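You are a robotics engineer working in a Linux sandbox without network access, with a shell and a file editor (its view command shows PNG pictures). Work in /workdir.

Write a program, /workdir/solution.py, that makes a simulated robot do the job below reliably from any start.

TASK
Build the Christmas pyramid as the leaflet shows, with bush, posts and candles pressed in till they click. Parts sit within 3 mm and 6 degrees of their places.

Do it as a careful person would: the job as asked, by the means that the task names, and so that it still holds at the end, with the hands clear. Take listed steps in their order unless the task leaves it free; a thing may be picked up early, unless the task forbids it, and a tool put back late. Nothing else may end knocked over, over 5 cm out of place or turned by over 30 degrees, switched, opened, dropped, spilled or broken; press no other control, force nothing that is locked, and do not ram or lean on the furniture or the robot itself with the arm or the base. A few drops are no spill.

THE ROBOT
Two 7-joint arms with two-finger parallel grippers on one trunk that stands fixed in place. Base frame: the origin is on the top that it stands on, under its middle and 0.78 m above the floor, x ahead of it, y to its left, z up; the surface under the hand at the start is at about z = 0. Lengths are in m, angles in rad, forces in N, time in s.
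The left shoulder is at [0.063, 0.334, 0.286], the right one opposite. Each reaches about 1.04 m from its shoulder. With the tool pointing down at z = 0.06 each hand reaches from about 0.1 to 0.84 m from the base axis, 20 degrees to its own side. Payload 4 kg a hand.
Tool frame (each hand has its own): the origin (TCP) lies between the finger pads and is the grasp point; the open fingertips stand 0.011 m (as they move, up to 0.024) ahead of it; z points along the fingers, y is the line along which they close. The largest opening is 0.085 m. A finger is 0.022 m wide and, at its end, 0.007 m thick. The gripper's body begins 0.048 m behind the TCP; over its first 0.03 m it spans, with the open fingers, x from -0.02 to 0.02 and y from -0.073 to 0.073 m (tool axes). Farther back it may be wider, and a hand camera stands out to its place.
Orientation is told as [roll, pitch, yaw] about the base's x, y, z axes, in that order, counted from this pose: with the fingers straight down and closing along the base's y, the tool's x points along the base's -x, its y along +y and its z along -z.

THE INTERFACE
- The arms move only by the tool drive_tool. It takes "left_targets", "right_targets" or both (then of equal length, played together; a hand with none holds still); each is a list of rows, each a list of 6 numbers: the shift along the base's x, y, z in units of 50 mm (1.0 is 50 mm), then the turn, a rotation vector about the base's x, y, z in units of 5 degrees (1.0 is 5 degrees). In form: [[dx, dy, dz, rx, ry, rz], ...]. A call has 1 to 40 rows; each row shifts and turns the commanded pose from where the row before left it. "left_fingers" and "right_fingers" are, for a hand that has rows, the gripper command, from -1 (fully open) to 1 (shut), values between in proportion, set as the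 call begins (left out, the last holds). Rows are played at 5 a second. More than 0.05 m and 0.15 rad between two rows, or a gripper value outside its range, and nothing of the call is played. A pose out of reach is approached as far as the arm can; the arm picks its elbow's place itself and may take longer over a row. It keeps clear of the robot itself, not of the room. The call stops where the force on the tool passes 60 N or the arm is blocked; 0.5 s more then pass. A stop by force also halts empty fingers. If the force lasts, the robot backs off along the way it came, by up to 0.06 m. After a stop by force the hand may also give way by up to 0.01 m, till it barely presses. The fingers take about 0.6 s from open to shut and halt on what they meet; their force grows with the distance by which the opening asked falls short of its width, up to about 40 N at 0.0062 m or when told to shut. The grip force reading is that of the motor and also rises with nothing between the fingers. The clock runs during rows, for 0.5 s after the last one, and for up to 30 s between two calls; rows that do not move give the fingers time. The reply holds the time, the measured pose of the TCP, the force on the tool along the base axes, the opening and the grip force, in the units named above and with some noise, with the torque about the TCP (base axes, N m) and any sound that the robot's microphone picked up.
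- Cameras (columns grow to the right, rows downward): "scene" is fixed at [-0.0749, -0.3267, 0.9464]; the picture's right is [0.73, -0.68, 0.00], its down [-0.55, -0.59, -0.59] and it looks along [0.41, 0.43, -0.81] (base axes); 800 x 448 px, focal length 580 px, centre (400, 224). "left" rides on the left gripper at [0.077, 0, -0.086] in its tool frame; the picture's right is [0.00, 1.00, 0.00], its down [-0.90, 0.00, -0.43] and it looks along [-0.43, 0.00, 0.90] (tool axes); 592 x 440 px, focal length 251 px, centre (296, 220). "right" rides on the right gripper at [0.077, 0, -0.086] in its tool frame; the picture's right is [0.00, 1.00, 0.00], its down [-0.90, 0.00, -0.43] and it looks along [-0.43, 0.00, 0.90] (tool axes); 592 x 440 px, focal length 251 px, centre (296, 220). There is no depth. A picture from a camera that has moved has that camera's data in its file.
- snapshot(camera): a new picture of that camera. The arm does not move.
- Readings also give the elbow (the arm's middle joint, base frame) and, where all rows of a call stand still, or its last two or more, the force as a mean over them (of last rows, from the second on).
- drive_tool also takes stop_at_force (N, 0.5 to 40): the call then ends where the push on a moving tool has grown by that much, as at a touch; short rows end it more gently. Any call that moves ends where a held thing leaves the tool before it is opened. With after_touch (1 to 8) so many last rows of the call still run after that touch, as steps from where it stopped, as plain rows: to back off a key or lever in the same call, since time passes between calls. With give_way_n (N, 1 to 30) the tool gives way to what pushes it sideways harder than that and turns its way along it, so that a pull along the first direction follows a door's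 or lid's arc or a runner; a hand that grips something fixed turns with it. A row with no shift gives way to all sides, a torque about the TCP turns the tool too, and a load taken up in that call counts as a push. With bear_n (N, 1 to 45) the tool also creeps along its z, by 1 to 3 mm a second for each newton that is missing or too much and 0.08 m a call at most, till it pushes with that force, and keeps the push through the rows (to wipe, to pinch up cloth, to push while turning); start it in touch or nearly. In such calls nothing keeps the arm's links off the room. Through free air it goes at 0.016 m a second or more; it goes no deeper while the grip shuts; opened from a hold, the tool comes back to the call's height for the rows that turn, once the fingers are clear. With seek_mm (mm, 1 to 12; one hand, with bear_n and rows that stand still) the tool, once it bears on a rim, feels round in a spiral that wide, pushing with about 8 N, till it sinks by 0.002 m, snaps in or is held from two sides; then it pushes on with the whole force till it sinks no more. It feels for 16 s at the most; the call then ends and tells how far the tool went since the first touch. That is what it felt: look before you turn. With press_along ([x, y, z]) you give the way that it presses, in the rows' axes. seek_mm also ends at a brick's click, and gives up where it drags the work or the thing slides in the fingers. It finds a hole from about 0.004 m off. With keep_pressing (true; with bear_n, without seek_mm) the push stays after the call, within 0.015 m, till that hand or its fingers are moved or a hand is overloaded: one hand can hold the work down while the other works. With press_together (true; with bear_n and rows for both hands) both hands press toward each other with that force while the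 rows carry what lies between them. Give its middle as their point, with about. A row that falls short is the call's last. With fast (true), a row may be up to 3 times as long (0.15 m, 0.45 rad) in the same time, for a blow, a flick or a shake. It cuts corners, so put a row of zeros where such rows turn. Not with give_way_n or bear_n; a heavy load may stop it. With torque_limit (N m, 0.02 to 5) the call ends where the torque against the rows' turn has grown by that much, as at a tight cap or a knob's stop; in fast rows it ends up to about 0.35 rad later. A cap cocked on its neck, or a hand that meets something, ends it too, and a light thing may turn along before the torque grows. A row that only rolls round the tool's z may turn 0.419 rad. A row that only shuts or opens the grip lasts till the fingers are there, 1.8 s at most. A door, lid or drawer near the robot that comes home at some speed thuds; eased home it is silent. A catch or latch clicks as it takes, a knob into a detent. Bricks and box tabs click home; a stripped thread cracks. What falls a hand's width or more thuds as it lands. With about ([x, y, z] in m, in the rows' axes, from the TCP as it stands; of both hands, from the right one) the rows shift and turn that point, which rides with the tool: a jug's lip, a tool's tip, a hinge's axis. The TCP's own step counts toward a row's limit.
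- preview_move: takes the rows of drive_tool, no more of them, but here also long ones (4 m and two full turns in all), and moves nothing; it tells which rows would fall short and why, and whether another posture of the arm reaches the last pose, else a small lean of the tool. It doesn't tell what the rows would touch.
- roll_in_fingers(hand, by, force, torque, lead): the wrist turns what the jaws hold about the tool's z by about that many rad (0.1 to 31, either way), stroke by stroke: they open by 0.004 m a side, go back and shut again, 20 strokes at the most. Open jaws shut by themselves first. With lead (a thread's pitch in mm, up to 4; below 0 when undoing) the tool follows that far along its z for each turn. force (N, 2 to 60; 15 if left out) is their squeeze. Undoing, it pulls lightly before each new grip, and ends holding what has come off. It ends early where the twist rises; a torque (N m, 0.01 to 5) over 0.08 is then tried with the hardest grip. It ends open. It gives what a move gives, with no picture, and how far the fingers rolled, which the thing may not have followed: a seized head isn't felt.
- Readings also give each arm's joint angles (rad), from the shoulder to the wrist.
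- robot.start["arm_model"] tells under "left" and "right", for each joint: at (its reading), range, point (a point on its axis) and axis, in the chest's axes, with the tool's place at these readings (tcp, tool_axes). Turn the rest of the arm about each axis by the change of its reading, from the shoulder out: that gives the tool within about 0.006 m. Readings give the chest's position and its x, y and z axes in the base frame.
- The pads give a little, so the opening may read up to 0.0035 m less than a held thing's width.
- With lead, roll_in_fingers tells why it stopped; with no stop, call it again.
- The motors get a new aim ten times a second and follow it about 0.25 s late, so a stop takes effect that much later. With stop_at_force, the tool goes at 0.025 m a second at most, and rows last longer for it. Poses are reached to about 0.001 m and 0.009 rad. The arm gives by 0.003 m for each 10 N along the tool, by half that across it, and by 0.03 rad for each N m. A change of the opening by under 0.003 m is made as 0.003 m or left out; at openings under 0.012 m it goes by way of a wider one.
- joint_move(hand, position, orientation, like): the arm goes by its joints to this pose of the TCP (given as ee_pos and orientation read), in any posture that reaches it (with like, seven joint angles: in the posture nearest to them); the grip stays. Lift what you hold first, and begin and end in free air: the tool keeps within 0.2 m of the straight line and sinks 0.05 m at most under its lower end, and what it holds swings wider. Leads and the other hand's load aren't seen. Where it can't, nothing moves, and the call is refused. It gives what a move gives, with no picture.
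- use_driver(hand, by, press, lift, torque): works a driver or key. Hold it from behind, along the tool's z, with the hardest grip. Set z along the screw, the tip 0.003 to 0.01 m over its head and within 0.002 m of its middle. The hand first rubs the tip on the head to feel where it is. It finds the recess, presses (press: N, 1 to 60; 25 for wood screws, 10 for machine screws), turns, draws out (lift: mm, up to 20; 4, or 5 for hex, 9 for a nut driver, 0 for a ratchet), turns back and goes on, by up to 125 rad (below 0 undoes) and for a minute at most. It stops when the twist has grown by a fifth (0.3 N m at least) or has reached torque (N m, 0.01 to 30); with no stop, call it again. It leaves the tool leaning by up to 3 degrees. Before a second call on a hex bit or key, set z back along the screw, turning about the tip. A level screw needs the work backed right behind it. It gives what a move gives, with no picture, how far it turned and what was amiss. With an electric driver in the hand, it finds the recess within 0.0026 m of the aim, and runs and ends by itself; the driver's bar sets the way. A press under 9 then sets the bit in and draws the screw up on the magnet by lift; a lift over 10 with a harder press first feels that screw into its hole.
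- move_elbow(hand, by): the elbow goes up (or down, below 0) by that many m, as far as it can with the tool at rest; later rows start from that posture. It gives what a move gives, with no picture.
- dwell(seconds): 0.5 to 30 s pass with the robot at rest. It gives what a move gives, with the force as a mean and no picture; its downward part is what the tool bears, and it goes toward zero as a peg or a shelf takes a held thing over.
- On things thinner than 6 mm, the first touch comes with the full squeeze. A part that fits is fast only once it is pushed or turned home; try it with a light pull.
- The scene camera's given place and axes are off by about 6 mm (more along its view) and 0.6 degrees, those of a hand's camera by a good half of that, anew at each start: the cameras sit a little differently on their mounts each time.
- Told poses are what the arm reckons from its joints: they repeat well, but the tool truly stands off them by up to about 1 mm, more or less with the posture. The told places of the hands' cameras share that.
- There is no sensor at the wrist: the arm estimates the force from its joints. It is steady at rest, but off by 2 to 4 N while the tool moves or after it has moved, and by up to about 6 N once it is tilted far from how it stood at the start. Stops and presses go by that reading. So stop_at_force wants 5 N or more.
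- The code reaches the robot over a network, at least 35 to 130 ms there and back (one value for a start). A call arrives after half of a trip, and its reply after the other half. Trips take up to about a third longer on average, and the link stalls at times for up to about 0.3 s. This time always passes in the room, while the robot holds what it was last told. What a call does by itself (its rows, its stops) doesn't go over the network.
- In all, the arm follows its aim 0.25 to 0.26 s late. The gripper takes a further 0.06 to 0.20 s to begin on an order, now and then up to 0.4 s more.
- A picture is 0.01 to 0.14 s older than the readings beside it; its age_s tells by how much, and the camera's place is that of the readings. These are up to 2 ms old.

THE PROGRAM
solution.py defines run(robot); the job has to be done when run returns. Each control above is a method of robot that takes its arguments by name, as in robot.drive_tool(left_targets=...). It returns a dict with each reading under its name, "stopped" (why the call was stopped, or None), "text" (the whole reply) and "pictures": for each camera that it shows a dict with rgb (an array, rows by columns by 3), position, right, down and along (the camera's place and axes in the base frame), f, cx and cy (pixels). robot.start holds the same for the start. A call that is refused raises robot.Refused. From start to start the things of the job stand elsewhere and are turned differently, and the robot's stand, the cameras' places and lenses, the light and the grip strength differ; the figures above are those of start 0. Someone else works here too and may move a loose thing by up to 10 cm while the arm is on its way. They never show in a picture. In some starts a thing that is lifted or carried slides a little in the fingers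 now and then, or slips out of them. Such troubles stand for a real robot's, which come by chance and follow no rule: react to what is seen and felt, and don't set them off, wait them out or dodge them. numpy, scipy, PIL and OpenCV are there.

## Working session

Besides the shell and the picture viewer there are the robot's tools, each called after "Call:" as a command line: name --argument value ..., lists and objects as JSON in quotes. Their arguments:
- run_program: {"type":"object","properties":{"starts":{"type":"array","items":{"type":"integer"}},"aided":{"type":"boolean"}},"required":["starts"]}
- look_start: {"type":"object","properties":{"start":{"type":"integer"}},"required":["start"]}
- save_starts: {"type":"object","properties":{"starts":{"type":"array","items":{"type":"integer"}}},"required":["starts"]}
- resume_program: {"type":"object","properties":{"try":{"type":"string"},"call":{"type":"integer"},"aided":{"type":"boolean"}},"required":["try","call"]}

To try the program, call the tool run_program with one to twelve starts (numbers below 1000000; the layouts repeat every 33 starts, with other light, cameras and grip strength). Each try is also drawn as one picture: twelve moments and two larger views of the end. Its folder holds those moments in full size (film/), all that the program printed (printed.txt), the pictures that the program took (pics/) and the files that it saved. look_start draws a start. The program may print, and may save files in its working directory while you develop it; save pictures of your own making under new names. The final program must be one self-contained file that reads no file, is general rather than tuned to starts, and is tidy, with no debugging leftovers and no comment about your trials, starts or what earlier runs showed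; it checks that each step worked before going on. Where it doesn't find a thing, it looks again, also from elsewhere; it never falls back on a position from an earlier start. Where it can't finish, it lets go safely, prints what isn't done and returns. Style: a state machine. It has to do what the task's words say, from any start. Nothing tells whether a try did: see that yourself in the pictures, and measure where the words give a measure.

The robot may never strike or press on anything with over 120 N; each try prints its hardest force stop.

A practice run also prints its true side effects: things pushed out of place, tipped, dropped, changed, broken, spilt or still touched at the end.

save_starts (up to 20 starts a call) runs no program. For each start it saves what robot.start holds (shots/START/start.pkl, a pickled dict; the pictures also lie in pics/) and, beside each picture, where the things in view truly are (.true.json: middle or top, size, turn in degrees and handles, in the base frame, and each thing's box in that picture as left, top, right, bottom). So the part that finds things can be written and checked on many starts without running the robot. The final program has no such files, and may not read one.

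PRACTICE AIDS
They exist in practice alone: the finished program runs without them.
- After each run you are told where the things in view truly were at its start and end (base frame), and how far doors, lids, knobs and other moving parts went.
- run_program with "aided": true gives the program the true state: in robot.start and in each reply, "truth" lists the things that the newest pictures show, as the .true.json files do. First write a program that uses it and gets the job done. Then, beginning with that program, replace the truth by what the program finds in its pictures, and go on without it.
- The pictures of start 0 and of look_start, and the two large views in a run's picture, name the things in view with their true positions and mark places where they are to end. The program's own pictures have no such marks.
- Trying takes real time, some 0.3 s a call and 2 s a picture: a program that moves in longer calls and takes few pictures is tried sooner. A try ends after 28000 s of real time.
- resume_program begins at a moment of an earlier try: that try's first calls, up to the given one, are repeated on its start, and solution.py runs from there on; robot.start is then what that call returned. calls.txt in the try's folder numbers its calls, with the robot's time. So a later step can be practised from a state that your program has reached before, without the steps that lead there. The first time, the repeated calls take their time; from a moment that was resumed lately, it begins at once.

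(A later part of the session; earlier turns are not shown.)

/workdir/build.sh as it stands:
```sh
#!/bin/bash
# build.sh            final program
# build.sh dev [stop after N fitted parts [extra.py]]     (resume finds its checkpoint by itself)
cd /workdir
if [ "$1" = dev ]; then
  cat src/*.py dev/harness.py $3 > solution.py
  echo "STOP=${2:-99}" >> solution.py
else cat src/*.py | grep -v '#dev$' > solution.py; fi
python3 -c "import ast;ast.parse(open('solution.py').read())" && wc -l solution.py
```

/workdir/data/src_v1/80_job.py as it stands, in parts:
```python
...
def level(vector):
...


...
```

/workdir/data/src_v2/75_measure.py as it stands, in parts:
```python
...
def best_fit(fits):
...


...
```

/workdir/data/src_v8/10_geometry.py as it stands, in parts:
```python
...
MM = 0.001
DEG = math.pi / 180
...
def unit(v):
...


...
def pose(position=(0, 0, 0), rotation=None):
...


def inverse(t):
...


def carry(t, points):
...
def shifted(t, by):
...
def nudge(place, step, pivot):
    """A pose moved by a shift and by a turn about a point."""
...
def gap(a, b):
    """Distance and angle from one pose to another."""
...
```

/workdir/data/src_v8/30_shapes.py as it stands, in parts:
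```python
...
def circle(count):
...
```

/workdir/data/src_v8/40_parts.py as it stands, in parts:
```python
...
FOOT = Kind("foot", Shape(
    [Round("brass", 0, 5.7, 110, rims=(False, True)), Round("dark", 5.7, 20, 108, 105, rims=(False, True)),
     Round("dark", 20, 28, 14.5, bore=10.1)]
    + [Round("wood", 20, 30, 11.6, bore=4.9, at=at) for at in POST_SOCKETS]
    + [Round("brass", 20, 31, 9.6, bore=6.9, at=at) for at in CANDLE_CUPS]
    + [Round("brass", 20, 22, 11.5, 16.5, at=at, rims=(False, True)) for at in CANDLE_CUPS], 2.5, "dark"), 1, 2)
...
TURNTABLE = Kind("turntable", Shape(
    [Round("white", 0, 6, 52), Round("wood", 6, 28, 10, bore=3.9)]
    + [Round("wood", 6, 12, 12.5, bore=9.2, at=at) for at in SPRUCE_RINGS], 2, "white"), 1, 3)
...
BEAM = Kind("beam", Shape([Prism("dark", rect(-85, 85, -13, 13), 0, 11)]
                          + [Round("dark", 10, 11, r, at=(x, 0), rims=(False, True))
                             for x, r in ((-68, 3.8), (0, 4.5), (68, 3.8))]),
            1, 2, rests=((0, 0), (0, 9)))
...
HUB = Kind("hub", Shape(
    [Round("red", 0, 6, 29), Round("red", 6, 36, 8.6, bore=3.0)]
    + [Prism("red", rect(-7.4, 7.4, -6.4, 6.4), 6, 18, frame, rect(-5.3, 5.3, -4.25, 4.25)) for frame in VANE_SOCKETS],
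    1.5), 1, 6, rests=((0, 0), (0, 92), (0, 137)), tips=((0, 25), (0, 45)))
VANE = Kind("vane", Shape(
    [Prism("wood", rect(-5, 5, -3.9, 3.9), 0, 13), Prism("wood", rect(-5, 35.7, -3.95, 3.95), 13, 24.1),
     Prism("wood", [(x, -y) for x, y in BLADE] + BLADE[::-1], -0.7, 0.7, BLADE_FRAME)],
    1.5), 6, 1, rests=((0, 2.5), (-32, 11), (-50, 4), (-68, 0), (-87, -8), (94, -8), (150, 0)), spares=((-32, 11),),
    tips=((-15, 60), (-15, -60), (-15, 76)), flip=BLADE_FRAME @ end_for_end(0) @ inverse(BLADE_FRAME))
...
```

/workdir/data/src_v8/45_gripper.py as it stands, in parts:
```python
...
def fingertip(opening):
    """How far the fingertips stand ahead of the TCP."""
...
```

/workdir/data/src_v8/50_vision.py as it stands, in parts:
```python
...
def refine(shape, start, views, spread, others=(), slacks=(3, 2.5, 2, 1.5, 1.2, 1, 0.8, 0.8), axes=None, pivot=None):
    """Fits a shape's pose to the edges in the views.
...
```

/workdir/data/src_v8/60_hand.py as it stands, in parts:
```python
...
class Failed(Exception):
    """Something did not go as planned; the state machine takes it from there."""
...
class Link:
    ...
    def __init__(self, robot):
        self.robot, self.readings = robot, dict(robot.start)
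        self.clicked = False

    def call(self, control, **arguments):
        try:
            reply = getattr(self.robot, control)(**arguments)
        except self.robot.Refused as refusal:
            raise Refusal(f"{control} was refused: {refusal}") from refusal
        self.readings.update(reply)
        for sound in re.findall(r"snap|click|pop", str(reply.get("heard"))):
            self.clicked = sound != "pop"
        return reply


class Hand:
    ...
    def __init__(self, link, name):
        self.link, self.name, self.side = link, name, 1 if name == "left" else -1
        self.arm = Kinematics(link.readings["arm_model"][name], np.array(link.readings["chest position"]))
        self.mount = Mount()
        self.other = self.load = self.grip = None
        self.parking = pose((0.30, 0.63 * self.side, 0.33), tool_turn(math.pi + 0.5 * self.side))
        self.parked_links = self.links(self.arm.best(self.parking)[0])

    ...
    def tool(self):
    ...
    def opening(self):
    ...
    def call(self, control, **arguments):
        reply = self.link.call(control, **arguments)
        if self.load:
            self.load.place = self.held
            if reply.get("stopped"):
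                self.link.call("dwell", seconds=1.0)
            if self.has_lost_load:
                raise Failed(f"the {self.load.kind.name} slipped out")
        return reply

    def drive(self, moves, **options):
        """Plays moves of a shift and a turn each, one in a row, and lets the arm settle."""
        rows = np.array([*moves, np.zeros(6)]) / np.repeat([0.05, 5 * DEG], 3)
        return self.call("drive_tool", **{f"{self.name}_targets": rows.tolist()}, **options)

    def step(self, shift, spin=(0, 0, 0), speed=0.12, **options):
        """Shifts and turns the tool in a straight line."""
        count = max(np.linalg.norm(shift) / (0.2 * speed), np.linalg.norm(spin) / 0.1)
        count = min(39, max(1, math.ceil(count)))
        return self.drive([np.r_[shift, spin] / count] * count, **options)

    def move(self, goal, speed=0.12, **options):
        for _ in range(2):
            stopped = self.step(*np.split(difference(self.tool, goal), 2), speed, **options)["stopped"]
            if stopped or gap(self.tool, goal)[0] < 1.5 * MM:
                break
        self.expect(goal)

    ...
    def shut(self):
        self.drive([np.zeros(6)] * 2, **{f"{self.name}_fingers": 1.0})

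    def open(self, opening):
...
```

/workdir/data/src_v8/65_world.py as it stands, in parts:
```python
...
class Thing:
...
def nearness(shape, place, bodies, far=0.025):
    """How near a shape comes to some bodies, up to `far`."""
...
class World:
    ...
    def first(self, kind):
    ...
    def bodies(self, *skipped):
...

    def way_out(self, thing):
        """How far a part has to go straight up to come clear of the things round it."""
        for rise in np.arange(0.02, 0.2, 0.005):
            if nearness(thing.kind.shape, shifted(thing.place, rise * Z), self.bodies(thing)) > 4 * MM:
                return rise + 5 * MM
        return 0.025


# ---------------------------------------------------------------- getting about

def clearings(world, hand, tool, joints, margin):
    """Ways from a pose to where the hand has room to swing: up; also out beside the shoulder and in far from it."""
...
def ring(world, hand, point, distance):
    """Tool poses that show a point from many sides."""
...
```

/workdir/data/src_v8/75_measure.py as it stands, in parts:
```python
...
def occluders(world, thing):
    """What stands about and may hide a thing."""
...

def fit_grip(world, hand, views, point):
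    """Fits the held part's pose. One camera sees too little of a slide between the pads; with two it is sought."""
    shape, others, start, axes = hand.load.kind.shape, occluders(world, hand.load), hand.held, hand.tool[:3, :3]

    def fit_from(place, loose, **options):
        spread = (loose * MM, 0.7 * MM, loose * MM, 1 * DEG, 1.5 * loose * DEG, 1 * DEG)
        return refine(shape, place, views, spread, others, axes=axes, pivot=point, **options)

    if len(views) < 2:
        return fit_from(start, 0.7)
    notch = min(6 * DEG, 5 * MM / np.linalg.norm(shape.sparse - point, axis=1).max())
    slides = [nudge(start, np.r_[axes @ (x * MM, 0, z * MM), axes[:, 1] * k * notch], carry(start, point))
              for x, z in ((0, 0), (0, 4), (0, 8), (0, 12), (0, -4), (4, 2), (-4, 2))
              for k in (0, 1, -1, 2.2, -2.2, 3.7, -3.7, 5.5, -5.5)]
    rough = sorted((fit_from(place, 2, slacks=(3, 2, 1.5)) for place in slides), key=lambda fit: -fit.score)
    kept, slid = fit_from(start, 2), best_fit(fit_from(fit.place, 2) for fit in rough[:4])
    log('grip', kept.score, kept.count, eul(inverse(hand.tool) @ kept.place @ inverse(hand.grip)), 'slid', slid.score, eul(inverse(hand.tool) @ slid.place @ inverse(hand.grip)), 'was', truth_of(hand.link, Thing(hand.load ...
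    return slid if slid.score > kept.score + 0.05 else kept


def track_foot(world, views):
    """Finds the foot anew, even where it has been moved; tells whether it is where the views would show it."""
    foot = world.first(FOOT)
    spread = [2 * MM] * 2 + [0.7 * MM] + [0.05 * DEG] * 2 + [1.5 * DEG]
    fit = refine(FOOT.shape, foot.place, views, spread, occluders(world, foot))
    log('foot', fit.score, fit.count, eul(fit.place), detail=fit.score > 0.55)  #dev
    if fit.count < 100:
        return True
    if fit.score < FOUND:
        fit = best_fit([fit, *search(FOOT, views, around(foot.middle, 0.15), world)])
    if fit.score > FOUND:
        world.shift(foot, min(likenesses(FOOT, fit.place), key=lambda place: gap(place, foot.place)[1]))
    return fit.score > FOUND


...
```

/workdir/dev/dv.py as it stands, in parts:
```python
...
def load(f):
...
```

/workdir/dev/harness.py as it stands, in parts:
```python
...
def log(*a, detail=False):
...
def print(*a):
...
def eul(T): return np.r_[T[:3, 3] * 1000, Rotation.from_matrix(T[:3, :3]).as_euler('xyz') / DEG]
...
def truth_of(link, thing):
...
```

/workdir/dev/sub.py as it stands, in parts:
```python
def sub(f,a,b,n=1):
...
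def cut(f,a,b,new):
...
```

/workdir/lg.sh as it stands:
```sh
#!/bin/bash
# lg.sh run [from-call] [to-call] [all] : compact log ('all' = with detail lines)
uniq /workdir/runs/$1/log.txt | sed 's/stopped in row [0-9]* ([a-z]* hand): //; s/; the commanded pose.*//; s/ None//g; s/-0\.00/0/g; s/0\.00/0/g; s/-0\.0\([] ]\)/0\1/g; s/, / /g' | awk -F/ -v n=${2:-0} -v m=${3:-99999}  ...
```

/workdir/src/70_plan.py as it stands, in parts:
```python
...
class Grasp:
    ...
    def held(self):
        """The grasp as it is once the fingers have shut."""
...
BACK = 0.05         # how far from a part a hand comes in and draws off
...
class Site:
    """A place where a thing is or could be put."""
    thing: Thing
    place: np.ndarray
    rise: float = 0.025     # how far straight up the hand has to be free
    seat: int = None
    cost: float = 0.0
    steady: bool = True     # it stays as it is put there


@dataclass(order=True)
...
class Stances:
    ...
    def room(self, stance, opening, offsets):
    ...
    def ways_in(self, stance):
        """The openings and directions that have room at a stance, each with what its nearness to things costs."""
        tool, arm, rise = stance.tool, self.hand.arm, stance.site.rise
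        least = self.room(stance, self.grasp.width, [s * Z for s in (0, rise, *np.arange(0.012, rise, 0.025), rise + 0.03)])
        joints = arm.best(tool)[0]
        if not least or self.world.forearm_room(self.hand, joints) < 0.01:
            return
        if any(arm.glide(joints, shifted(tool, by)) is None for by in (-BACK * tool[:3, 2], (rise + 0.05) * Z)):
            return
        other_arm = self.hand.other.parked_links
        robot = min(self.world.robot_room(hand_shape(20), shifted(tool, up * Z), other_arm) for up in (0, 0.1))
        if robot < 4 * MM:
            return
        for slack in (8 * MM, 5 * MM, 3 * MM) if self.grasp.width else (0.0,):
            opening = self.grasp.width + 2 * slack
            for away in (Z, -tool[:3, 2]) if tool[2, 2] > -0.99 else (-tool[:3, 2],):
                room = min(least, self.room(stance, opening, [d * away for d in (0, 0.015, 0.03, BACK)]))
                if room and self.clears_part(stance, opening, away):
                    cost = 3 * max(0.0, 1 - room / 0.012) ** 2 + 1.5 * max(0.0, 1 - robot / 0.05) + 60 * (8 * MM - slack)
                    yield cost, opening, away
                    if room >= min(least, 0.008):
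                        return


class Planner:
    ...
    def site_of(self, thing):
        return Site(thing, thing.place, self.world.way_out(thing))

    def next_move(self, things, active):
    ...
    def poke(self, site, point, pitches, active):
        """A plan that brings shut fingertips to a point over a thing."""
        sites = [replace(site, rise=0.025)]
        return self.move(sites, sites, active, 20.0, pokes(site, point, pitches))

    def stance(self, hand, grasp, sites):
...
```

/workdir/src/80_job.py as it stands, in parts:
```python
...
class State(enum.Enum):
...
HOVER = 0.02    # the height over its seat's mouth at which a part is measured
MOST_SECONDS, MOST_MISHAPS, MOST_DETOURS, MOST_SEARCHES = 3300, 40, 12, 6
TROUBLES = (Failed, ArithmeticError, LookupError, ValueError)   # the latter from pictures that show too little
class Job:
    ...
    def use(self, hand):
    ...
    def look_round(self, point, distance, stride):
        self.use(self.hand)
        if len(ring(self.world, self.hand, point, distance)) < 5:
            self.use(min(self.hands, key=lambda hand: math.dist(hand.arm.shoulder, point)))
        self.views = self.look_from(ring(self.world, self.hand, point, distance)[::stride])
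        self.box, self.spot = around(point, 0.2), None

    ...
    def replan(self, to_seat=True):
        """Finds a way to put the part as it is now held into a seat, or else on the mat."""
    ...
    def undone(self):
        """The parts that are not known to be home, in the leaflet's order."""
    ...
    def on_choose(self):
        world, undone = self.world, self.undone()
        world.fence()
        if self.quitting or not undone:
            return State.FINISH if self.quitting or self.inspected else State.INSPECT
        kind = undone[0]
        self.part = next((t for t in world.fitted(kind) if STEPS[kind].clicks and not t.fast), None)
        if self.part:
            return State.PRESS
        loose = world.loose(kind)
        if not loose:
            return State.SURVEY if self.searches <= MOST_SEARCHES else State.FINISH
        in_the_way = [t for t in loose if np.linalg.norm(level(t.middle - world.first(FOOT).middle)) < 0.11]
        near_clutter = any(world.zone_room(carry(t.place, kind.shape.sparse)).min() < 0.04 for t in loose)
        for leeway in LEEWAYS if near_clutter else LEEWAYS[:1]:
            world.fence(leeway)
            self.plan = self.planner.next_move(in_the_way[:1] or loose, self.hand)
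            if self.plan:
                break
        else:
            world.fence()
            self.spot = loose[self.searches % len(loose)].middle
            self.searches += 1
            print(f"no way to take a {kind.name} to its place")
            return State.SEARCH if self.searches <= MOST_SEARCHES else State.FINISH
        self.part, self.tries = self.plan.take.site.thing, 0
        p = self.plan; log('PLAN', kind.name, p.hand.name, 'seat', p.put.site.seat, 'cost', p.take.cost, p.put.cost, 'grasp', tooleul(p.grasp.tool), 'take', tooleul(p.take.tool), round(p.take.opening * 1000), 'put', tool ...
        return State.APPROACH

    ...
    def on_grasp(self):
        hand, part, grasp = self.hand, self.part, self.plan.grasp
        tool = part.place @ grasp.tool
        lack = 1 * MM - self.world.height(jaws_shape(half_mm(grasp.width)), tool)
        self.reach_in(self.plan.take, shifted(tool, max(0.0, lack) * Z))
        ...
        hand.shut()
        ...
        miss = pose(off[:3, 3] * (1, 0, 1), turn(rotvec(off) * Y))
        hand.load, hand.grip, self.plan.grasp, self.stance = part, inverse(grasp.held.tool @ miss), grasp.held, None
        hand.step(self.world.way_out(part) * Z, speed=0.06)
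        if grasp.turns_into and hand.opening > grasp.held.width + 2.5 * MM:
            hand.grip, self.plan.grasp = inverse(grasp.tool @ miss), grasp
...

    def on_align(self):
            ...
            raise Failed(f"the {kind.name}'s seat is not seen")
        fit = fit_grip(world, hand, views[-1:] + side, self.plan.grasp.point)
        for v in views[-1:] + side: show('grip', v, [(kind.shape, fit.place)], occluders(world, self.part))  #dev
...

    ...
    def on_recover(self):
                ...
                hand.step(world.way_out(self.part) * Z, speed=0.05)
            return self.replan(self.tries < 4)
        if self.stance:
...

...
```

```bash
cd /workdir && for a in "022_start39 128 147" "029_start81 128 145" "023_start69 118 152" "023_start76 240 257" "023_start79 170 184"; do set -- $a; echo == $1; ./lg.sh $1 $2 $3 all | grep -E 'PLAN|grasped|!|FAILED|onlooker|-- ALIGN' | cut -c1-150; done
```

```text
== 022_start39
132/220 PLAN turntable right seat 0 cost 1.51 1.19 grasp (-13 0 36 0 -42 0) take (510 -419 44 -2 -34 -8) 30 put (355 -68 92 0 -42 -60) 30
143/240 ~grasped 20 of 20 [0.08 -0.15 -0.09 0.24 0.26 -0.13] [1.20 -0.30 -1.10]
144/241 ~-- ALIGN cpu 72 real 631
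145/243   ! drive_tool the held thing left the tool
146/244 FAILED ALIGN the turntable slipped out
== 029_start81
131/237 PLAN turntable right seat 0 cost 0.95 2.02 grasp (-7 -12 36 0 -42 60) take (517 -414 43 -4 -36 -25) 36 put (347 -80 93 0 -42 0) 36
141/258 ~grasped 20 of 20 [-0.40 -0.28 0.09 0.47 0.05 0.12] [-0.50 -0.70 0.70]
142/259 ~-- ALIGN cpu 69 real 604
143/260   ! drive_tool the held thing left the tool
144/262 FAILED ALIGN the turntable slipped out
== 023_start69
128/250 ~grasped 19.90 of 20 [0.17 0.33 -0.13 0.21 -0.12 0.26] [-2.90 -1.00 -1.50]
129/251 ~-- ALIGN cpu 75 real 649
130/254   ! drive_tool the held thing left the tool
131/255 FAILED ALIGN the turntable slipped out
140/277 PLAN turntable right seat 0 cost 2.64 1.10 grasp (-7 -12 36 0 -42 60) take (422 -239 45 0 -42 -57) 36 put (347 119 93 0 -42 0) 36
149/295 ~grasped 19.90 of 20 [-0.16 -0.15 0.93 0.09 0 -0.07] [-1.90 -1.90 0.30]
150/296   ! drive_tool the held thing left the tool
151/298 FAILED GRASP the turntable slipped out
== 023_start76
243/528 PLAN turntable right seat 0 cost 0.36 1.10 grasp (-7 -12 36 0 -42 60) take (246 -104 45 0 -42 -74) 36 put (347 121 91 0 -42 0) 36
253/546 ~grasped 20 of 20 [0.30 0.31 -0.21 0.04 -0.02 -0.03] [2.90 0.10 0.40]
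254/548 ~-- ALIGN cpu 169 real 1049
255/549   ! drive_tool the held thing left the tool
256/551 FAILED ALIGN the turntable slipped out
== 023_start79
171/330 PLAN turntable left seat 0 cost 1.06 1.55 grasp (-7 -12 36 0 -42 60) take (207 -29 45 0 -42 97) 36 put (367 132 93 -1 -42 -119) 36
181/351 ~grasped 20.10 of 20 [0.37 -0.37 -0.12 0 0.09 0.10] [0.80 0.40 1.80]
182/352   ! drive_tool the held thing left the tool
183/354 FAILED GRASP the turntable slipped out
```

```bash
cd /workdir && for r in runs/02[02359]_*; do n=$(basename $r); [ -f $r/log.txt ] || continue; ./lg.sh $n 52 all | awk -v n=$n '/PLAN/ && !/REPLAN/{kind=$3; match($0,/grasp \([^)]*\)/); g=substr($0,RSTART+7,RLENGTH-8); split(g,a," "); key=kind" "a[4]" "a[5]; if (kind=="vane") key=kind" "a[4]; } /~grasped/{print key, "G"} /FAILED.*slipped out/{print key, "S"}'; done | awk '{k=$0; sub(/ [GS]$/,"",k); if($NF=="G")g[k]++; else s[k]++} END{for(k in g) printf "%s: %d/%d\n", k, s[k], g[k]}' | sort | tr '\n' ';' | fold -w 200
```

```text
(no output)
```

```bash
cd /workdir && for r in runs/02[02359]_*; do n=$(basename $r); [ -f $r/log.txt ] || continue; ./lg.sh $n 52 99999 all | awk -v n=$n '/PLAN/ && !/REPLAN/{kind=$3; match($0,/grasp \([^)]*\)/); g=substr($0,RSTART+7,RLENGTH-8); split(g,a," "); key=kind" "a[4]" "a[5]; if (kind=="vane") key=kind" "a[4]; } /~grasped/{print key, "G"} /FAILED.*slipped out/{print key, "S"} /DROP/{print key, "D"}'; done | awk '{k=$0; sub(/ [GSD]$/,"",k); if($NF=="G")g[k]++; else if($NF=="S") s[k]++; else s[k]--} END{for(k in g) printf "%s: %d/%d\n", k, s[k], g[k]}' | sort | tr '\n' ';' | fold -w 200
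```

```text
: 2/39;beam -30 0: 0/1;beam 0 -12: 0/4;beam 0 -25: 0/6;beam 0 -40: 0/1;beam 0 0: 2/742;beam 0 25: 0/1;bush 0 -12: 0/8;bush 0 -25: 1/2;bush 0 -70: 0/1;bush 0 -90: 0/1;bush 0 0: 0/17;bush 0 12: 1/1;bush
 0 48: 0/1;bush 0 70: 0/1;bush 180 -55: 0/1;bush 180 -70: 0/1;candle 0 -12: 0/151;candle 0 -25: 0/1;candle 0 -55: 0/4;candle 0 -90: 0/1;candle 0 12: 0/58;candle 0 25: 0/2;candle 0 55: 0/1;candle 0 62:
 0/1;candle 0 90: 0/2;candle 180 -70: 0/1;hub 0 0: 0/50;post 0 -62: 0/3;post 0 -90: 0/1;post 0 0: 0/108;post 0 55: 0/1;spindle 0 0: 0/58;spruce 0 -12: 0/3;spruce 0 -25: 0/67;spruce 0 -55: 0/4;spruce 0
 -90: 0/1;spruce 0 12: 0/86;spruce 0 48: 0/1;spruce 0 55: 0/2;spruce 0 62: 0/1;spruce 0 70: 0/2;spruce 0 90: 0/2;spruce 180 -70: 0/2;turntable 0 -42: 5/40;turntable 0 0: 0/8;turntable 0 50: 1/17;turnt
able 0 58: 0/12;vane -30: 0/4;vane -31: 0/3;vane -32: 0/8;vane -33: 0/1;vane -39: 0/1;vane -44: 0/1;vane -50: 0/3;vane -53: 0/1;vane -68: 0/1;vane -74: 0/1;vane 0: 1/282;vane 180: 0/2;vane 23: 0/1;van
e 32: 1/7;vane 37: 1/1;vane 44: 0/1;vane 45: 0/1;vane 50: 2/5;vane 53: 0/1;vane 57: 0/1;vane 87: 0/2;
```

```bash
cd /workdir && cp -r src data/src_v9a && cat dev/sub.py && cat > v/e1.py <<'E'
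from dev.sub import *
# A: slides that change the opening
sub('src/60_hand.py', """        self.clicked = False

    def call(self, control, **arguments):
        try:""", """        self.clicked = self.thudded = False

    def call(self, control, **arguments):
        try:""")
sub('src/60_hand.py', """        for sound in re.findall(r"snap|click|pop", str(reply.get("heard"))):
            self.clicked = sound != "pop"
""", """        heard = str(reply.get("heard"))
        self.thudded |= "thud" in heard
        for sound in re.findall(r"snap|click|pop", heard):
            self.clicked = sound != "pop"
""")
sub('src/60_hand.py', """        self.other = self.load = self.grip = None
""", """        self.other = self.load = None
        self.grip = self.girth = None   # the load's pose in the tool's frame, and its width between the pads
""")
sub('src/60_hand.py', """                raise Failed(f"the {self.load.kind.name} slipped out")
        return reply
""", """                raise Failed(f"the {self.load.kind.name} slipped out")
            if self.opening < self.girth - 3 * MM:
                self.grip, self.girth = self.sagged_grip(), self.opening
                self.load.place = self.held
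                raise Failed(f"the {self.load.kind.name} has slid in the fingers")
        return reply

    def sagged_grip(self):
        \"\"\"The grip once the load has slid down to where it is as thin as the opening.\"\"\"
        down, tip = unit(-self.tool[2, :3] * (1, 0, 1)), fingertip(self.opening)
        for way in np.arange(0, 0.08, 2 * MM):
            x, y, z = (carry(self.grip, self.load.kind.shape.skin) + way * down).T
            pinched = y[(abs(x) < 11 * MM) & (tip - 38 * MM < z) & (z < tip)]
            if len(pinched) and np.ptp(pinched) < self.opening + 2 * MM:
                return shifted(self.grip, way * down)
        return self.grip
""")
sub('src/60_hand.py', """        self.drive([np.zeros(6)] * 2, **{f"{self.name}_fingers": 1.0})
""", """        for _ in range(2):
            if not self.drive([np.zeros(6)] * 2, **{f"{self.name}_fingers": 1.0})["stopped"]:
                return
        raise Failed(f"the {self.name} fingers were stopped")
""")
cut('src/75_measure.py', 'def fit_grip(', 'def track_foot(', '''def fit_grip(world, hand, views):
    """Fits the held part's pose. One camera sees too little of a slide between the pads; with two it is sought."""
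    shape, others, start, axes = hand.load.kind.shape, occluders(world, hand.load), hand.held, hand.tool[:3, :3]
    pivot = carry(inverse(hand.grip), (fingertip(hand.opening) - 6 * MM) * Z)
    notch = min(6 * DEG, 5 * MM / np.linalg.norm(shape.sparse - pivot, axis=1).max())

    def fit_from(place, loose, **options):
        spread = (loose * MM, 0.7 * MM, loose * MM, 1 * DEG, 1.5 * loose * DEG, 1 * DEG)
        return refine(shape, place, views, spread, others, axes=axes, pivot=pivot, **options)

    def best_slide(shifts, notches):
        slides = [nudge(start, np.r_[axes @ (x * MM, 0, z * MM), axes[:, 1] * k * notch], carry(start, pivot))
                  for x, z in shifts for k in notches]
        rough = sorted((fit_from(place, 2, slacks=(3, 2, 1.5)) for place in slides), key=lambda fit: -fit.score)
        return best_fit(fit_from(fit.place, 2) for fit in rough[:4])

    if len(views) < 2:
        return fit_from(start, 0.7)
    kept = fit_from(start, 2)
    slid = best_slide([(0, 0), (0, 4), (0, 8), (0, 12), (0, -4), (4, 2), (-4, 2)], (0, 1, -1, 2.2, -2.2, 3.7, -3.7, 5.5, -5.5))
    log('grip', kept.score, kept.count, eul(inverse(hand.tool) @ kept.place @ inverse(hand.grip)), 'slid', slid.score, eul(inverse(hand.tool) @ slid.place @ inverse(hand.grip)), 'was', truth_of(hand.link, Thing(hand.load.kind, start)), 'now', truth_of(hand.link, Thing(hand.load.kind, kept.place))[1:2], detail=slid.score < kept.score + 0.05 and gap(kept.place, start)[0] < 0.002)  #dev
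    fit = slid if slid.score > kept.score + 0.05 else kept
    if fit.score < 0.5:
        far = best_slide(itertools.product((-6, 0, 6), range(-12, 43, 6)), np.arange(-13.5, 14, 1.5))
        log('far slide', far.score, far.count, eul(inverse(hand.tool) @ far.place @ inverse(hand.grip)))  #dev
        if far.score > max(0.5, fit.score + 0.1):
            return far
    return fit


''')
sub('src/80_job.py', "fit_grip(world, hand, views[-1:] + side, self.plan.grasp.point)", "fit_grip(world, hand, views[-1:] + side)")
sub('src/80_job.py', """        hand.load, hand.grip, self.plan.grasp, self.stance = part, inverse(grasp.held.tool @ miss), grasp.held, None
        hand.step(self.world.way_out(part) * Z, speed=0.06)
""", """        hand.load, hand.grip, hand.girth = part, inverse(grasp.held.tool @ miss), min(hand.opening, grasp.held.width)
        self.plan.grasp, self.stance, aside = grasp.held, None, self.plan.take.site.aside
        if aside.any():
            log('ASIDE', aside * 1000)  #dev
            hand.step(aside[2] * Z, speed=0.03)
            hand.step(level(aside), stop_at_force=12)
        hand.step(self.world.way_out(part) * Z, speed=0.06)
""")
# B: parts that lie under fitted ones
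cut('src/65_world.py', '    def way_out(', '\n\n# ---------------------------------------------------------------- getting about', '''    def way_out(self, thing, aside=0 * Z):
        """How far a part has to go straight up to come clear of the things round it."""
        for rise in np.arange(0.02, 0.2, 0.005):
            if nearness(thing.kind.shape, shifted(thing.place, aside + rise * Z), self.bodies(thing)) > 4 * MM:
                return rise + 5 * MM
        return 0.025

    def way_aside(self, thing):
        """The least shift, a little up and then level, that draws a part out from under the fitted ones."""
        shape, others = thing.kind.shape, self.bodies(thing)
        roofs = [t.body for t in self.things if t.parent and t.kind in (TURNTABLE, BEAM, HUB, VANE)]

        def covered(shift, margin):
            return any(nearness(shape, shifted(thing.place, shift + rise * Z), roofs) < margin
                       for rise in np.arange(0.01, 0.22, 0.005))

        if not covered(0 * Z, 1.5 * MM):
            return 0 * Z
        ways = list(itertools.product((0.008, 0.003, 0.013), circle(24)))
        for length in np.arange(0.005, 0.16, 0.005):
            ways = [(lift, way) for lift, way in ways if nearness(shape, shifted(thing.place, lift * Z + length * way), others) > -1 * MM]
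            for shift in (lift * Z + length * way for lift, way in ways):
                if not covered(shift, 6 * MM):
                    return shift
        return 0 * Z
''')
sub('src/70_plan.py', """    steady: bool = True     # it stays as it is put there
""", """    steady: bool = True     # it stays as it is put there
    aside: np.ndarray = field(default_factory=lambda: 0 * Z)    # the shift that has to come before the rise
""")
sub('src/70_plan.py', """        tool, arm, rise = stance.tool, self.hand.arm, stance.site.rise
        least = self.room(stance, self.grasp.width, [s * Z for s in (0, rise, *np.arange(0.012, rise, 0.025), rise + 0.03)])
""", """        tool, arm, rise, aside = stance.tool, self.hand.arm, stance.site.rise, stance.site.aside
        way_out = [share * aside for share in np.arange(0, np.linalg.norm(aside), 0.015) / max(np.linalg.norm(aside), MM)]
        way_out += [aside + up * Z for up in (0, rise, *np.arange(0.012, rise, 0.025), rise + 0.03)]
        least = self.room(stance, self.grasp.width, way_out)
""")
sub('src/70_plan.py', "for by in (-BACK * tool[:3, 2], (rise + 0.05) * Z)):", "for by in (-BACK * tool[:3, 2], aside + (rise + 0.05) * Z)):")
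sub('src/70_plan.py', """        return Site(thing, thing.place, self.world.way_out(thing))
""", """        aside = self.world.way_aside(thing)
        return Site(thing, thing.place, self.world.way_out(thing, aside), aside=aside)
""")
sub('src/70_plan.py', "sites = [replace(site, rise=0.025)]", "sites = [Site(site.thing, site.place)]")
# C: look round after a fall, or where a seat could not be used
sub('src/80_job.py', """        self.use(self.hand)
        if len(ring(""", """        self.use(self.hand)
        self.link.thudded, self.tries = False, 0
        if len(ring(""")
sub('src/80_job.py', """        kind = undone[0]
""", """        if self.link.thudded or self.tries >= MOST_TRIES:
            self.spot = world.first(FOOT).middle
            return State.SEARCH
        kind = undone[0]
""")
sub('src/80_job.py', "return self.replan(self.tries < 4)", "return self.replan(self.tries < MOST_TRIES)")
sub('src/80_job.py', "MOST_SECONDS, MOST_MISHAPS, MOST_DETOURS, MOST_SEARCHES = 3300, 40, 12, 6", "MOST_SECONDS, MOST_MISHAPS, MOST_DETOURS, MOST_SEARCHES, MOST_TRIES = 3300, 40, 12, 6, 4")
E
python3 v/e1.py && ./build.sh dev && cat dev/harness.py | head -90
```

```text
def sub(f,a,b,n=1):
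    p='/workdir/src/'+f; s=open(p).read(); assert s.count(a)>=1,(f,a); assert n==0 or s.count(a)==n,(f,a,s.count(a)); open(p,'w').write(s.replace(a,b))
def cut(f,a,b,new):
    "replace from the start of a up to (not including) b"
    p='/workdir/src/'+f; s=open(p).read(); i=s.index(a); j=len(s) if b is None else s.index(b,i); open(p,'w').write(s[:i]+new+s[j:])Traceback (most recent call last):
  File "/workdir/v/e1.py", line 3, in <module>
    sub('src/60_hand.py', """        self.clicked = False
    ~~~^^^^^^^^^^^^^^^^^^^^^^^^^^^^^^^^^^^^^^^^^^^^^^^^^^
    
    
    ...<3 lines>...
        def call(self, control, **arguments):
        ^^^^^^^^^^^^^^^^^^^^^^^^^^^^^^^^^^^^^
            try:""")
            ^^^^^^^^
  File "/workdir/dev/sub.py", line 2, in sub
    p='/workdir/src/'+f; s=open(p).read(); assert s.count(a)>=1,(f,a); assert n==0 or s.count(a)==n,(f,a,s.count(a)); open(p,'w').write(s.replace(a,b))
                           ~~~~^^^
FileNotFoundError: [Errno 2] No such file or directory: '/workdir/src/src/60_hand.py'
```

```bash
cd /workdir && sed -i "s#'src/#'#" v/e1.py && python3 v/e1.py && ./build.sh dev && cat dev/harness.py | cut -c1-220 | head -100
```

```text
2762 solution.py


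# ======== development harness
import glob, os, pickle, time, traceback
np.set_printoptions(precision=2, suppress=True, linewidth=250)
DEV = dict(calls=0, t=0, pics=0, t0=time.time())
def fmt(a):
    if isinstance(a, (float, np.floating)): return '%.2f' % a
    if isinstance(a, np.ndarray): return '[' + ' '.join(('%.2f' if abs(a).max() < 3 else '%.1f') % x for x in a.ravel()) + ']'
    if isinstance(a, (list, tuple)): return '(' + ' '.join(map(fmt, a)) + ')'
    return str(a)
def log(*a, detail=False):
    with open('log.txt', 'a') as f: f.write('%d/%d %s' % (DEV['calls'], DEV['t'], '~' * bool(detail)) + ' '.join(map(fmt, a)) + '\n')
import builtins
def print(*a):
    t = ' '.join(map(str, a))
    if t.startswith(('cpu', 'not done', 'the pyramid')) or 'Error' in t or not os.path.exists('log.txt'): builtins.print(t)
    else: DEV.setdefault('said', []).append(t); log('said', t, detail=':' in t)
def eul(T): return np.r_[T[:3, 3] * 1000, Rotation.from_matrix(T[:3, :3]).as_euler('xyz') / DEG]
def tooleul(T): return np.r_[T[:3, 3] * 1000, Rotation.from_matrix(T[:3, :3] @ DOWN).as_euler('xyz') / DEG].round().astype(int).tolist()
def show(tag, v, items, others=(), c=None, size=360):
    sh, T = items[-1]; half = max(0.035, min(sh.radius * 1.15, 0.09)) if c is None else 0.045
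    c = carry(T, sh.middle) if c is None else c
    uv = v.project(c); s = size / (2 * half * v.focal / max(0.03, carry(inverse(v.camera), c)[2])); org = uv - size / 2 / s
    im = cv2.warpAffine(v.rgb, np.array([[s, 0, -s * org[0]], [0, s, -s * org[1]]]), (size, size), flags=cv2.INTER_CUBIC)
    for sh, T in items:
        for q in (v.project(carry(T, v.contour(sh, T, [o for o in others if o[0] is not sh or o[1] is not T])[0])) - org) * s:
            if 0 < q.min() and q.max() < size: cv2.circle(im, tuple((q * 8).round().astype(int)), 6, (0, 255, 255), -1, cv2.LINE_AA, 3)
    DEV['pics'] += 1; name = '%04d_%03d_%s' % (DEV['calls'], DEV['pics'] % 1000, tag)
    cv2.putText(im, name, (3, 12), 0, 0.45, (255, 255, 0), 1)
    os.makedirs('o', exist_ok=True); cv2.imwrite('o/' + name + '.jpg', im[..., ::-1])
def truth_of(link, thing):
    T = [t for t in link.readings.get('truth') or [] if thing.kind.name in t['name']]
    if not T or thing.kind.name == 'vane holder': return ''
    t = min(T, key=lambda t: np.linalg.norm(thing.middle - t['centre']))
    return ('truth', (t['centre'] - thing.middle) * 1000, t['yaw'], t['tilt'])
def named():
    d = {k: v for k, v in globals().items() if isinstance(v, Kind)}
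    d.update({k + '.shape': v.shape for k, v in list(d.items())})
    d.update({'stand ' + k.name: v for k, v in STANDS.items()})
    d.update({'step%d' % i: s for i, s in enumerate(STEPS.values())})
    d.update({k: v for k, v in globals().items() if isinstance(v, type) and v.__module__ == Kind.__module__})
    d.update({'State.' + s.name: s for s in State})
    return d
def checkpoint(job, state):
    if state.name not in ('CHOOSE', 'INSERT', 'ALIGN', 'FIND', 'RECOVER') or DEV.get('last') == DEV['calls']: return
    DEV['last'] = DEV['calls']
    ids = {id(v): k for k, v in named().items()}; ids[id(job.link)] = 'link'
    class P(pickle.Pickler):
        def persistent_id(s, o): return ids.get(id(o))
        def reducer_override(s, o):
            if id(type(o)) in ids and not isinstance(o, (type, enum.Enum)): return object.__new__, (type(o),), o.__dict__
            return NotImplemented
    os.makedirs('ck', exist_ok=True); views = job.views
    with open('ck/%d.pkl' % DEV['calls'], 'wb') as f: job.saved = {k: v for k, v in job.link.readings.items() if k != 'pictures'}; P(f).dump((job, state))
    r = job.link.readings
    with open('ck/index.txt', 'a') as f: f.write(' '.join(map(str, [DEV['calls'], r['t'], *r['left_joint angles'], *r['right_joint angles']])) + '\n')
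    log('--', state.name, 'cpu %.0f real %.0f' % (time.process_time(), time.time() - DEV['t0']), detail=True)
    if state.name == 'CHOOSE' and sum(bool(t.parent) for t in job.world.things) >= STOP: raise Stop()
class Stop(BaseException): pass
def restore(path, link):
    d = named(); d['link'] = link
    class U(pickle.Unpickler):
        def persistent_load(s, k): return d.get(k, Link)
    job, state = U(open(path, 'rb')).load()
    for k in ('detours', 'approaches'): job.__dict__.setdefault(k, 0)
    job.__dict__.setdefault('unheard', []); job.planner.__dict__.setdefault('jams', 0)
    for t in job.world.things: t.__dict__.setdefault('doubts', 2 * t.__dict__.pop('doubted', 0))
    return job, state
_call = Link.call
def call(self, control, **a):
    try: r = _call(self, control, **a)
    except Failed as e: log('REFUSED', e); raise
    DEV['calls'] += 1; DEV['t'] = self.readings['t']
    if r.get('stopped') or r.get('heard'): log('  !', control, r.get('stopped'), r.get('heard'), detail=not r.get('stopped') and r.get('heard') == 'snap')
    return r
Link.call = call
def run(robot):
    try:
        if robot.start['t'] > 0:
            r = robot.start; key = np.r_[r['t'], r['left_joint angles'], r['right_joint angles']]
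            found = [(np.abs((row[1:] - key) * np.r_[0.01, np.ones(14)]).sum(), os.path.dirname(f), int(row[0])) for f in glob.glob('/workdir/runs/*/ck/index.txt') for row in np.loadtxt(f, ndmin=2)]
            d, folder, n = min(found); log('resume', d * 1000, folder, n)
            link = Link(robot); job, state = restore('%s/%d.pkl' % (folder, n), link); DEV['calls'] = n
            if 'experiment' in globals(): return experiment(job, state)
            job.run(state)
        else: Job(robot).run()
    except Stop: pass
    except Exception:
        log(traceback.format_exc()); print(traceback.format_exc()[-300:])
    print('cpu %.0f real %.0f' % (time.process_time(), time.time() - DEV['t0']))
```

```bash
cd /workdir && python3 - <<'E'
p='dev/harness.py'; s=open(p).read()
s=s.replace("""    for t in job.world.things: t.__dict__""","""    for h in job.hands: h.__dict__.setdefault('girth', job.plan.grasp.width if job.plan else None)
    if job.plan: job.plan.take.site.__dict__.setdefault('aside', 0 * Z)
    for t in job.world.things: t.__dict__""")
open(p,'w').write(s)
E
./build.sh dev 8; ls runs/029_start81/ck | sort -n | awk -F. '$1>320 && $1<460' | tr '\n' ' '
cat > v/t41.py <<'E'
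from dev.off import *
job,st=ck('029_start81',343); h=job.hand
print(st,h.opening,h.girth,eul(h.grip),eul(h.sagged_grip()))
E
python3 v/t41.py
```

```text
2764 solution.py
326.pkl 337.pkl 343.pkl 345.pkl 353.pkl 355.pkl 366.pkl 375.pkl 377.pkl 387.pkl 397.pkl 400.pkl 409.pkl 430.pkl 450.pkl State.RECOVER 0.0067 0.016 [  0.05   0.   109.35 180.    -0.01 180.  ] [ -0.04   0.   157.35 180.    -0.01 180.  ]
```

Call:
resume_program --try "029_start81" --call 337

```text
start 81: the program ran to its end; ended at 610 s after 35 calls; force stops 0; side effects: none; picture: runs/030_start81/film.png
truly, at the start (base frame, m): pyramid foot middle [0.36, -0.08, 0.025], turned -90.0 degrees; steel spindle middle [0.47, -0.33, 0.097], turned -90.0 degrees; white turntable middle [0.527, -0.421, 0.02], turned 3.0 degrees; turned spruce middle [0.375, -0.235, 0.038], turned -75.0 degrees; turned spruce middle [0.429, -0.239, 0.038], turned 93.0 degrees; turned spruce middle [0.2, -0.368, 0.038], turned -148.0 degrees; cross beam middle [0.162, -0.13, 0.015], turned -39.0 degrees; red hub middle [0.402, 0.079, 0.027], turned -101.0 degrees; wooden vane middle [0.365, 0.382, 0.007], turned -115.0 degrees; wooden vane middle [0.253, 0.216, 0.022], turned -90.0 degrees; wooden vane middle [0.253, 0.15, 0.022], turned -90.0 degrees; wooden vane middle [0.185, 0.386, 0.007], turned 62.0 degrees; wooden vane middle [0.413, 0.216, 0.022], turned -90.0 degrees; wooden vane middle [0.413, 0.15, 0.022], turned -90.0 degrees; brass bush middle [0.343, 0.098, 0.021], turned 163.0 degrees; turned post middle [0.47, -0.21, 0.083], turned -90.0 degrees
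truly, at the end (base frame, m): pyramid foot middle [0.36, -0.08, 0.025], turned -90.0 degrees; steel spindle middle [0.36, -0.08, 0.12], turned -88.0 degrees; white turntable middle [0.36, -0.08, 0.071], turned 31.0 degrees; turned spruce middle [0.378, -0.11, 0.092], turned -149.0 degrees; turned spruce middle [0.324, -0.08, 0.092], turned 90.0 degrees; turned spruce middle [0.377, -0.048, 0.092], turned -43.0 degrees; cross beam middle [0.162, -0.13, 0.015], turned -39.0 degrees; red hub middle [0.402, 0.079, 0.027], turned -101.0 degrees; wooden vane middle [0.365, 0.382, 0.007], turned -115.0 degrees; wooden vane middle [0.253, 0.216, 0.022], turned -90.0 degrees; wooden vane middle [0.253, 0.15, 0.022], turned -90.0 degrees; wooden vane middle [0.185, 0.386, 0.007], turned 62.0 degrees; wooden vane middle [0.413, 0.216, 0.022], turned -90.0 degrees; wooden vane middle [0.413, 0.15, 0.022], turned -90.0 degrees; turned post middle [0.36, -0.012, 0.103], turned -58.0 degrees; turned post middle [0.36, -0.148, 0.103], turned -100.0 degrees
cpu 5 real 633
```

Call:
resume_program --try "029_start81" --call 430

```text
start 81: the program ran to its end; ended at 1470 s after 315 calls; force stops 0; side effects: none; picture: runs/031_start81/film.png
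truly, at the start (base frame, m): pyramid foot middle [0.36, -0.08, 0.025], turned -90.0 degrees; steel spindle middle [0.47, -0.33, 0.097], turned -90.0 degrees; white turntable middle [0.527, -0.421, 0.02], turned 3.0 degrees; turned spruce middle [0.375, -0.235, 0.038], turned -75.0 degrees; turned spruce middle [0.429, -0.239, 0.038], turned 93.0 degrees; turned spruce middle [0.2, -0.368, 0.038], turned -148.0 degrees; cross beam middle [0.162, -0.13, 0.015], turned -39.0 degrees; red hub middle [0.402, 0.079, 0.027], turned -101.0 degrees; wooden vane middle [0.365, 0.382, 0.007], turned -115.0 degrees; wooden vane middle [0.253, 0.216, 0.022], turned -90.0 degrees; wooden vane middle [0.253, 0.15, 0.022], turned -90.0 degrees; wooden vane middle [0.185, 0.386, 0.007], turned 62.0 degrees; wooden vane middle [0.413, 0.216, 0.022], turned -90.0 degrees; wooden vane middle [0.413, 0.15, 0.022], turned -90.0 degrees; brass bush middle [0.343, 0.098, 0.021], turned 163.0 degrees; turned post middle [0.47, -0.21, 0.083], turned -90.0 degrees
truly, at the end (base frame, m): pyramid foot middle [0.36, -0.08, 0.025], turned -90.0 degrees; steel spindle middle [0.36, -0.08, 0.12], turned -112.0 degrees; white turntable middle [0.36, -0.08, 0.071], turned -7.0 degrees; turned spruce middle [0.356, -0.115, 0.092], turned 176.0 degrees; turned spruce middle [0.331, -0.058, 0.092], turned 52.0 degrees; turned spruce middle [0.393, -0.065, 0.092], turned -135.0 degrees; cross beam middle [0.162, -0.13, 0.015], turned -39.0 degrees; red hub middle [0.402, 0.079, 0.027], turned -101.0 degrees; wooden vane middle [0.365, 0.382, 0.007], turned -115.0 degrees; wooden vane middle [0.253, 0.216, 0.022], turned -90.0 degrees; wooden vane middle [0.253, 0.15, 0.022], turned -90.0 degrees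; wooden vane middle [0.185, 0.386, 0.007], turned 62.0 degrees; wooden vane middle [0.413, 0.216, 0.022], turned -90.0 degrees; wooden vane middle [0.413, 0.15, 0.022], turned -90.0 degrees; turned post middle [0.36, -0.012, 0.103], turned -58.0 degrees; turned post middle [0.36, -0.148, 0.103], turned 149.0 degrees
solution.py:2163: UserWarning: Gimbal lock detected. Setting third angle to zero since it is not possible to uniquely determine all angles.
  state = getattr(self, "on_" + (state if self.strain < 1.1 else State.FINISH).name.lower())()
cpu 183 real 1104
```

```bash
cd /workdir && ./lg.sh 030_start81 | head -20; echo; ./lg.sh 031_start81 | grep -v holder | cut -c1-160 | head -60
```

```text
0/0 resume 0 /workdir/runs/029_start81/ck 337
338/567 FAILED ALIGN the post has slid in the fingers
339/568 REPLAN 1 0.04 (360 -148 186 0 0 -75)
347/578 grip 0.33 291.90 [1.01 -0.36 -0.46 -1.11 -1.11 -0.01] slid 0.79 [5.9 0.0 3.1 -0.6 -6.9 0.0] was  now 
348/583 REPLAN 1 0.03 (360 -154 188 -1 7 -90)
372/610 FITTED post 1  askew 0

0/0 resume 149.00 /workdir/runs/029_start81/ck 430
430/0 found post (0.19 0.17) ((469 -269 8 0 4 0))
430/0 found post (0.70 0.29) ((409 -174 38 90 88 -141))
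430/0 PLAN post left seat cost 1.60 0.87 grasp (-20 0 20 0 -90 0) take (397 -159 58 0 0 129) 23 put (224 -5 38 0 0 112) 33
434/791 close 0.06 120.22 moved [0.20 2.42 1.39 -0.50 -0.10 -0.08] 
434/791 FAILED APPROACH the post is not where it was
445/815 turntable 0.67 1326.60 [359.3 -79.5 57.2 -0.1 -0.1 -96.8] 
445/815 seat? spruce 1 False 0.44 393.73 [0.5 0 -5.8 0.5 -1.5 0] 
445/815 found post (0.17 0.17) ((536 -137 1 0 0 0))
445/815 found post (0.79 0.21) ((387 -209 37 90 88 166))
467/865 seat? spruce 1 False 0.24 436.71 [0.44 1.57 -1.62 0.90 0.17 0] 
467/865 stuck? 0.22 [393.7 -64.6 63.1 0.7 3.2 -97.1]
467/865 found spruce (0.52) ((453 19 23 -127 79 -106))
467/865 PLAN spruce right seat cost 0.52 2.65 grasp (-20 0 21 0 -90 0) take (475 27 40 0 6 21) 40 put (209 42 40 0 7 158) 40
486/919 PLAN spruce right seat 1 cost 1.47 1.84 grasp (-18 0 38 0 -55 0) take (193 49 36 0 42 157) 38 put (404 -79 102 0 -55 128) 28
487/921 REFUSED joint_move was refused: it found no way there; nothing moved
488/923 REFUSED joint_move was refused: it found no way there; nothing moved
489/924 REFUSED joint_move was refused: it found no way there; nothing moved
490/925 REFUSED joint_move was refused: it found no way there; nothing moved
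490/925 detour 0.02 (420 -200 380 0 0 180)
512/973 grip 0.54 249.73 [3.1 0.5 2.2 2.8 -3.4 -3.4] slid 0.70 [3.6 2.6 2.1 5.2 -3.8 -7.0] was  now 
513/979 REPLAN 1 0.94 (407 -78 104 13 -50 117)
531/1002 FITTED spruce 1  askew -36.42
531/1002 SQUARE 36.42
531/1002 PLAN post right seat cost 1.40 0.58 grasp (-20 0 48 0 -90 0) take (399 -162 57 0 0 76) 32 put (214 68 38 0 0 -113) 32
541/1045 ASIDE [10.0 0.0 8.0]
554/1070 PLAN post left seat 1 cost 0.96 1.31 grasp (20 0 114 0 55 0) take (188 7 37 0 -35 67) 32 put (340 -148 142 0 55 180) 22
573/1113 UNWATCHED 0.38
579/1120   in 14.45 hop [0 0] left 11.25 off [-0.4 -1.2 9.7]
580/1120   truth 
585/1125   in 14.45 hop [1.10 0] left 1.25 off [1.27 -0.18 -0.22]
588/1128   pressed False [0.84 -0.65 -0.84]
591/1132 seat? post 1 False 0.49 155.87 [-3.5 -2.3 0.1 -0.6 2.8 0] 
595/1135 seat? post 1 False 0.46 386.51 [3.4 0.1 2.4 0.4 -0.5 0.0] 
595/1135 FAILED CHECK the post is not seen in its seat
601/1148 seat? post 1 False 0.55 372.76 [-3.0 2.8 0.5 1.6 3.3 0.0] 
601/1148 stuck? 0.23 [356.3 -144.9 27.9 3.2 1.9 -0.5]
601/1148 found post (0.59 0.20) ((376 -144 30 1 -5 5))
601/1148 found post (0.74 0.23) ((377 -144 30 1 -6 7))
607/1172 seat? post 1 False 0.56 362.98 [-2.3 3.4 -0.3 1.9 3.0 0.0] 
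607/1172 stuck? 0.22 [357.3 -144.0 33.8 2.3 0.4 0.0]
607/1172 found post (0.58 0.20) ((375 -146 29 1 -4 -3))
607/1172 found post (0.74 0.20) ((377 -144 29 2 -5 -3))
629/1215 seat? post 1 False 0.42 697.62 [-2.1 -3.0 -0.4 -0.8 2.7 0] 
629/1215 stuck? 0.27 [357.5 -150.1 33.9 -1.2 2.5 -0.5]
629/1215 found post (0.59 0.18) ((376 -143 30 2 -5 -1))
629/1215 found post (0.43 0.35) ((365 -148 29 0 0 -3))
638/1251 foot 0.55 8.07 [360.3 -78.8 9.5 0.0 0.0 0.0]
638/1251 found post (0 0) ((473 -329 9 0 0 0))
638/1251 found post (0.30 0.26) ((512 -190 7 76 80 -12))
659/1289 seat? post 1 False 0.42 585.91 [-2.9 -3.2 -0.1 -0.9 3.1 0] 
659/1289 stuck? 0.32 [356.9 -150.7 32.6 -1.2 3.3 2.1]
659/1289 found post (0.58 0.21) ((376 -144 30 2 -5 -2))
659/1289 found post (0.57 0.30) ((377 -144 27 2 -5 3))
665/1327 seat? post 1 False 0.29 114.85 [-3.3 1.6 -0.8 0.7 0.8 0] 
665/1327 stuck? 0.33 [356.6 -143.9 41.3 3.0 3.1 0.3]
665/1327 found post (0.65 0.19) ((381 -141 29 5 -6 -2))
665/1327 found post (0.36 0.32) ((327 -372 9 -2 3 -7))
687/1369 seat? post 1 False 0.41 698.87 [-0.3 -3.5 -0.6 -1.0 1.8 0] 
687/1369 stuck? 0.18 [359.3 -149.1 40.8 -1.4 0.4 0.3]
```

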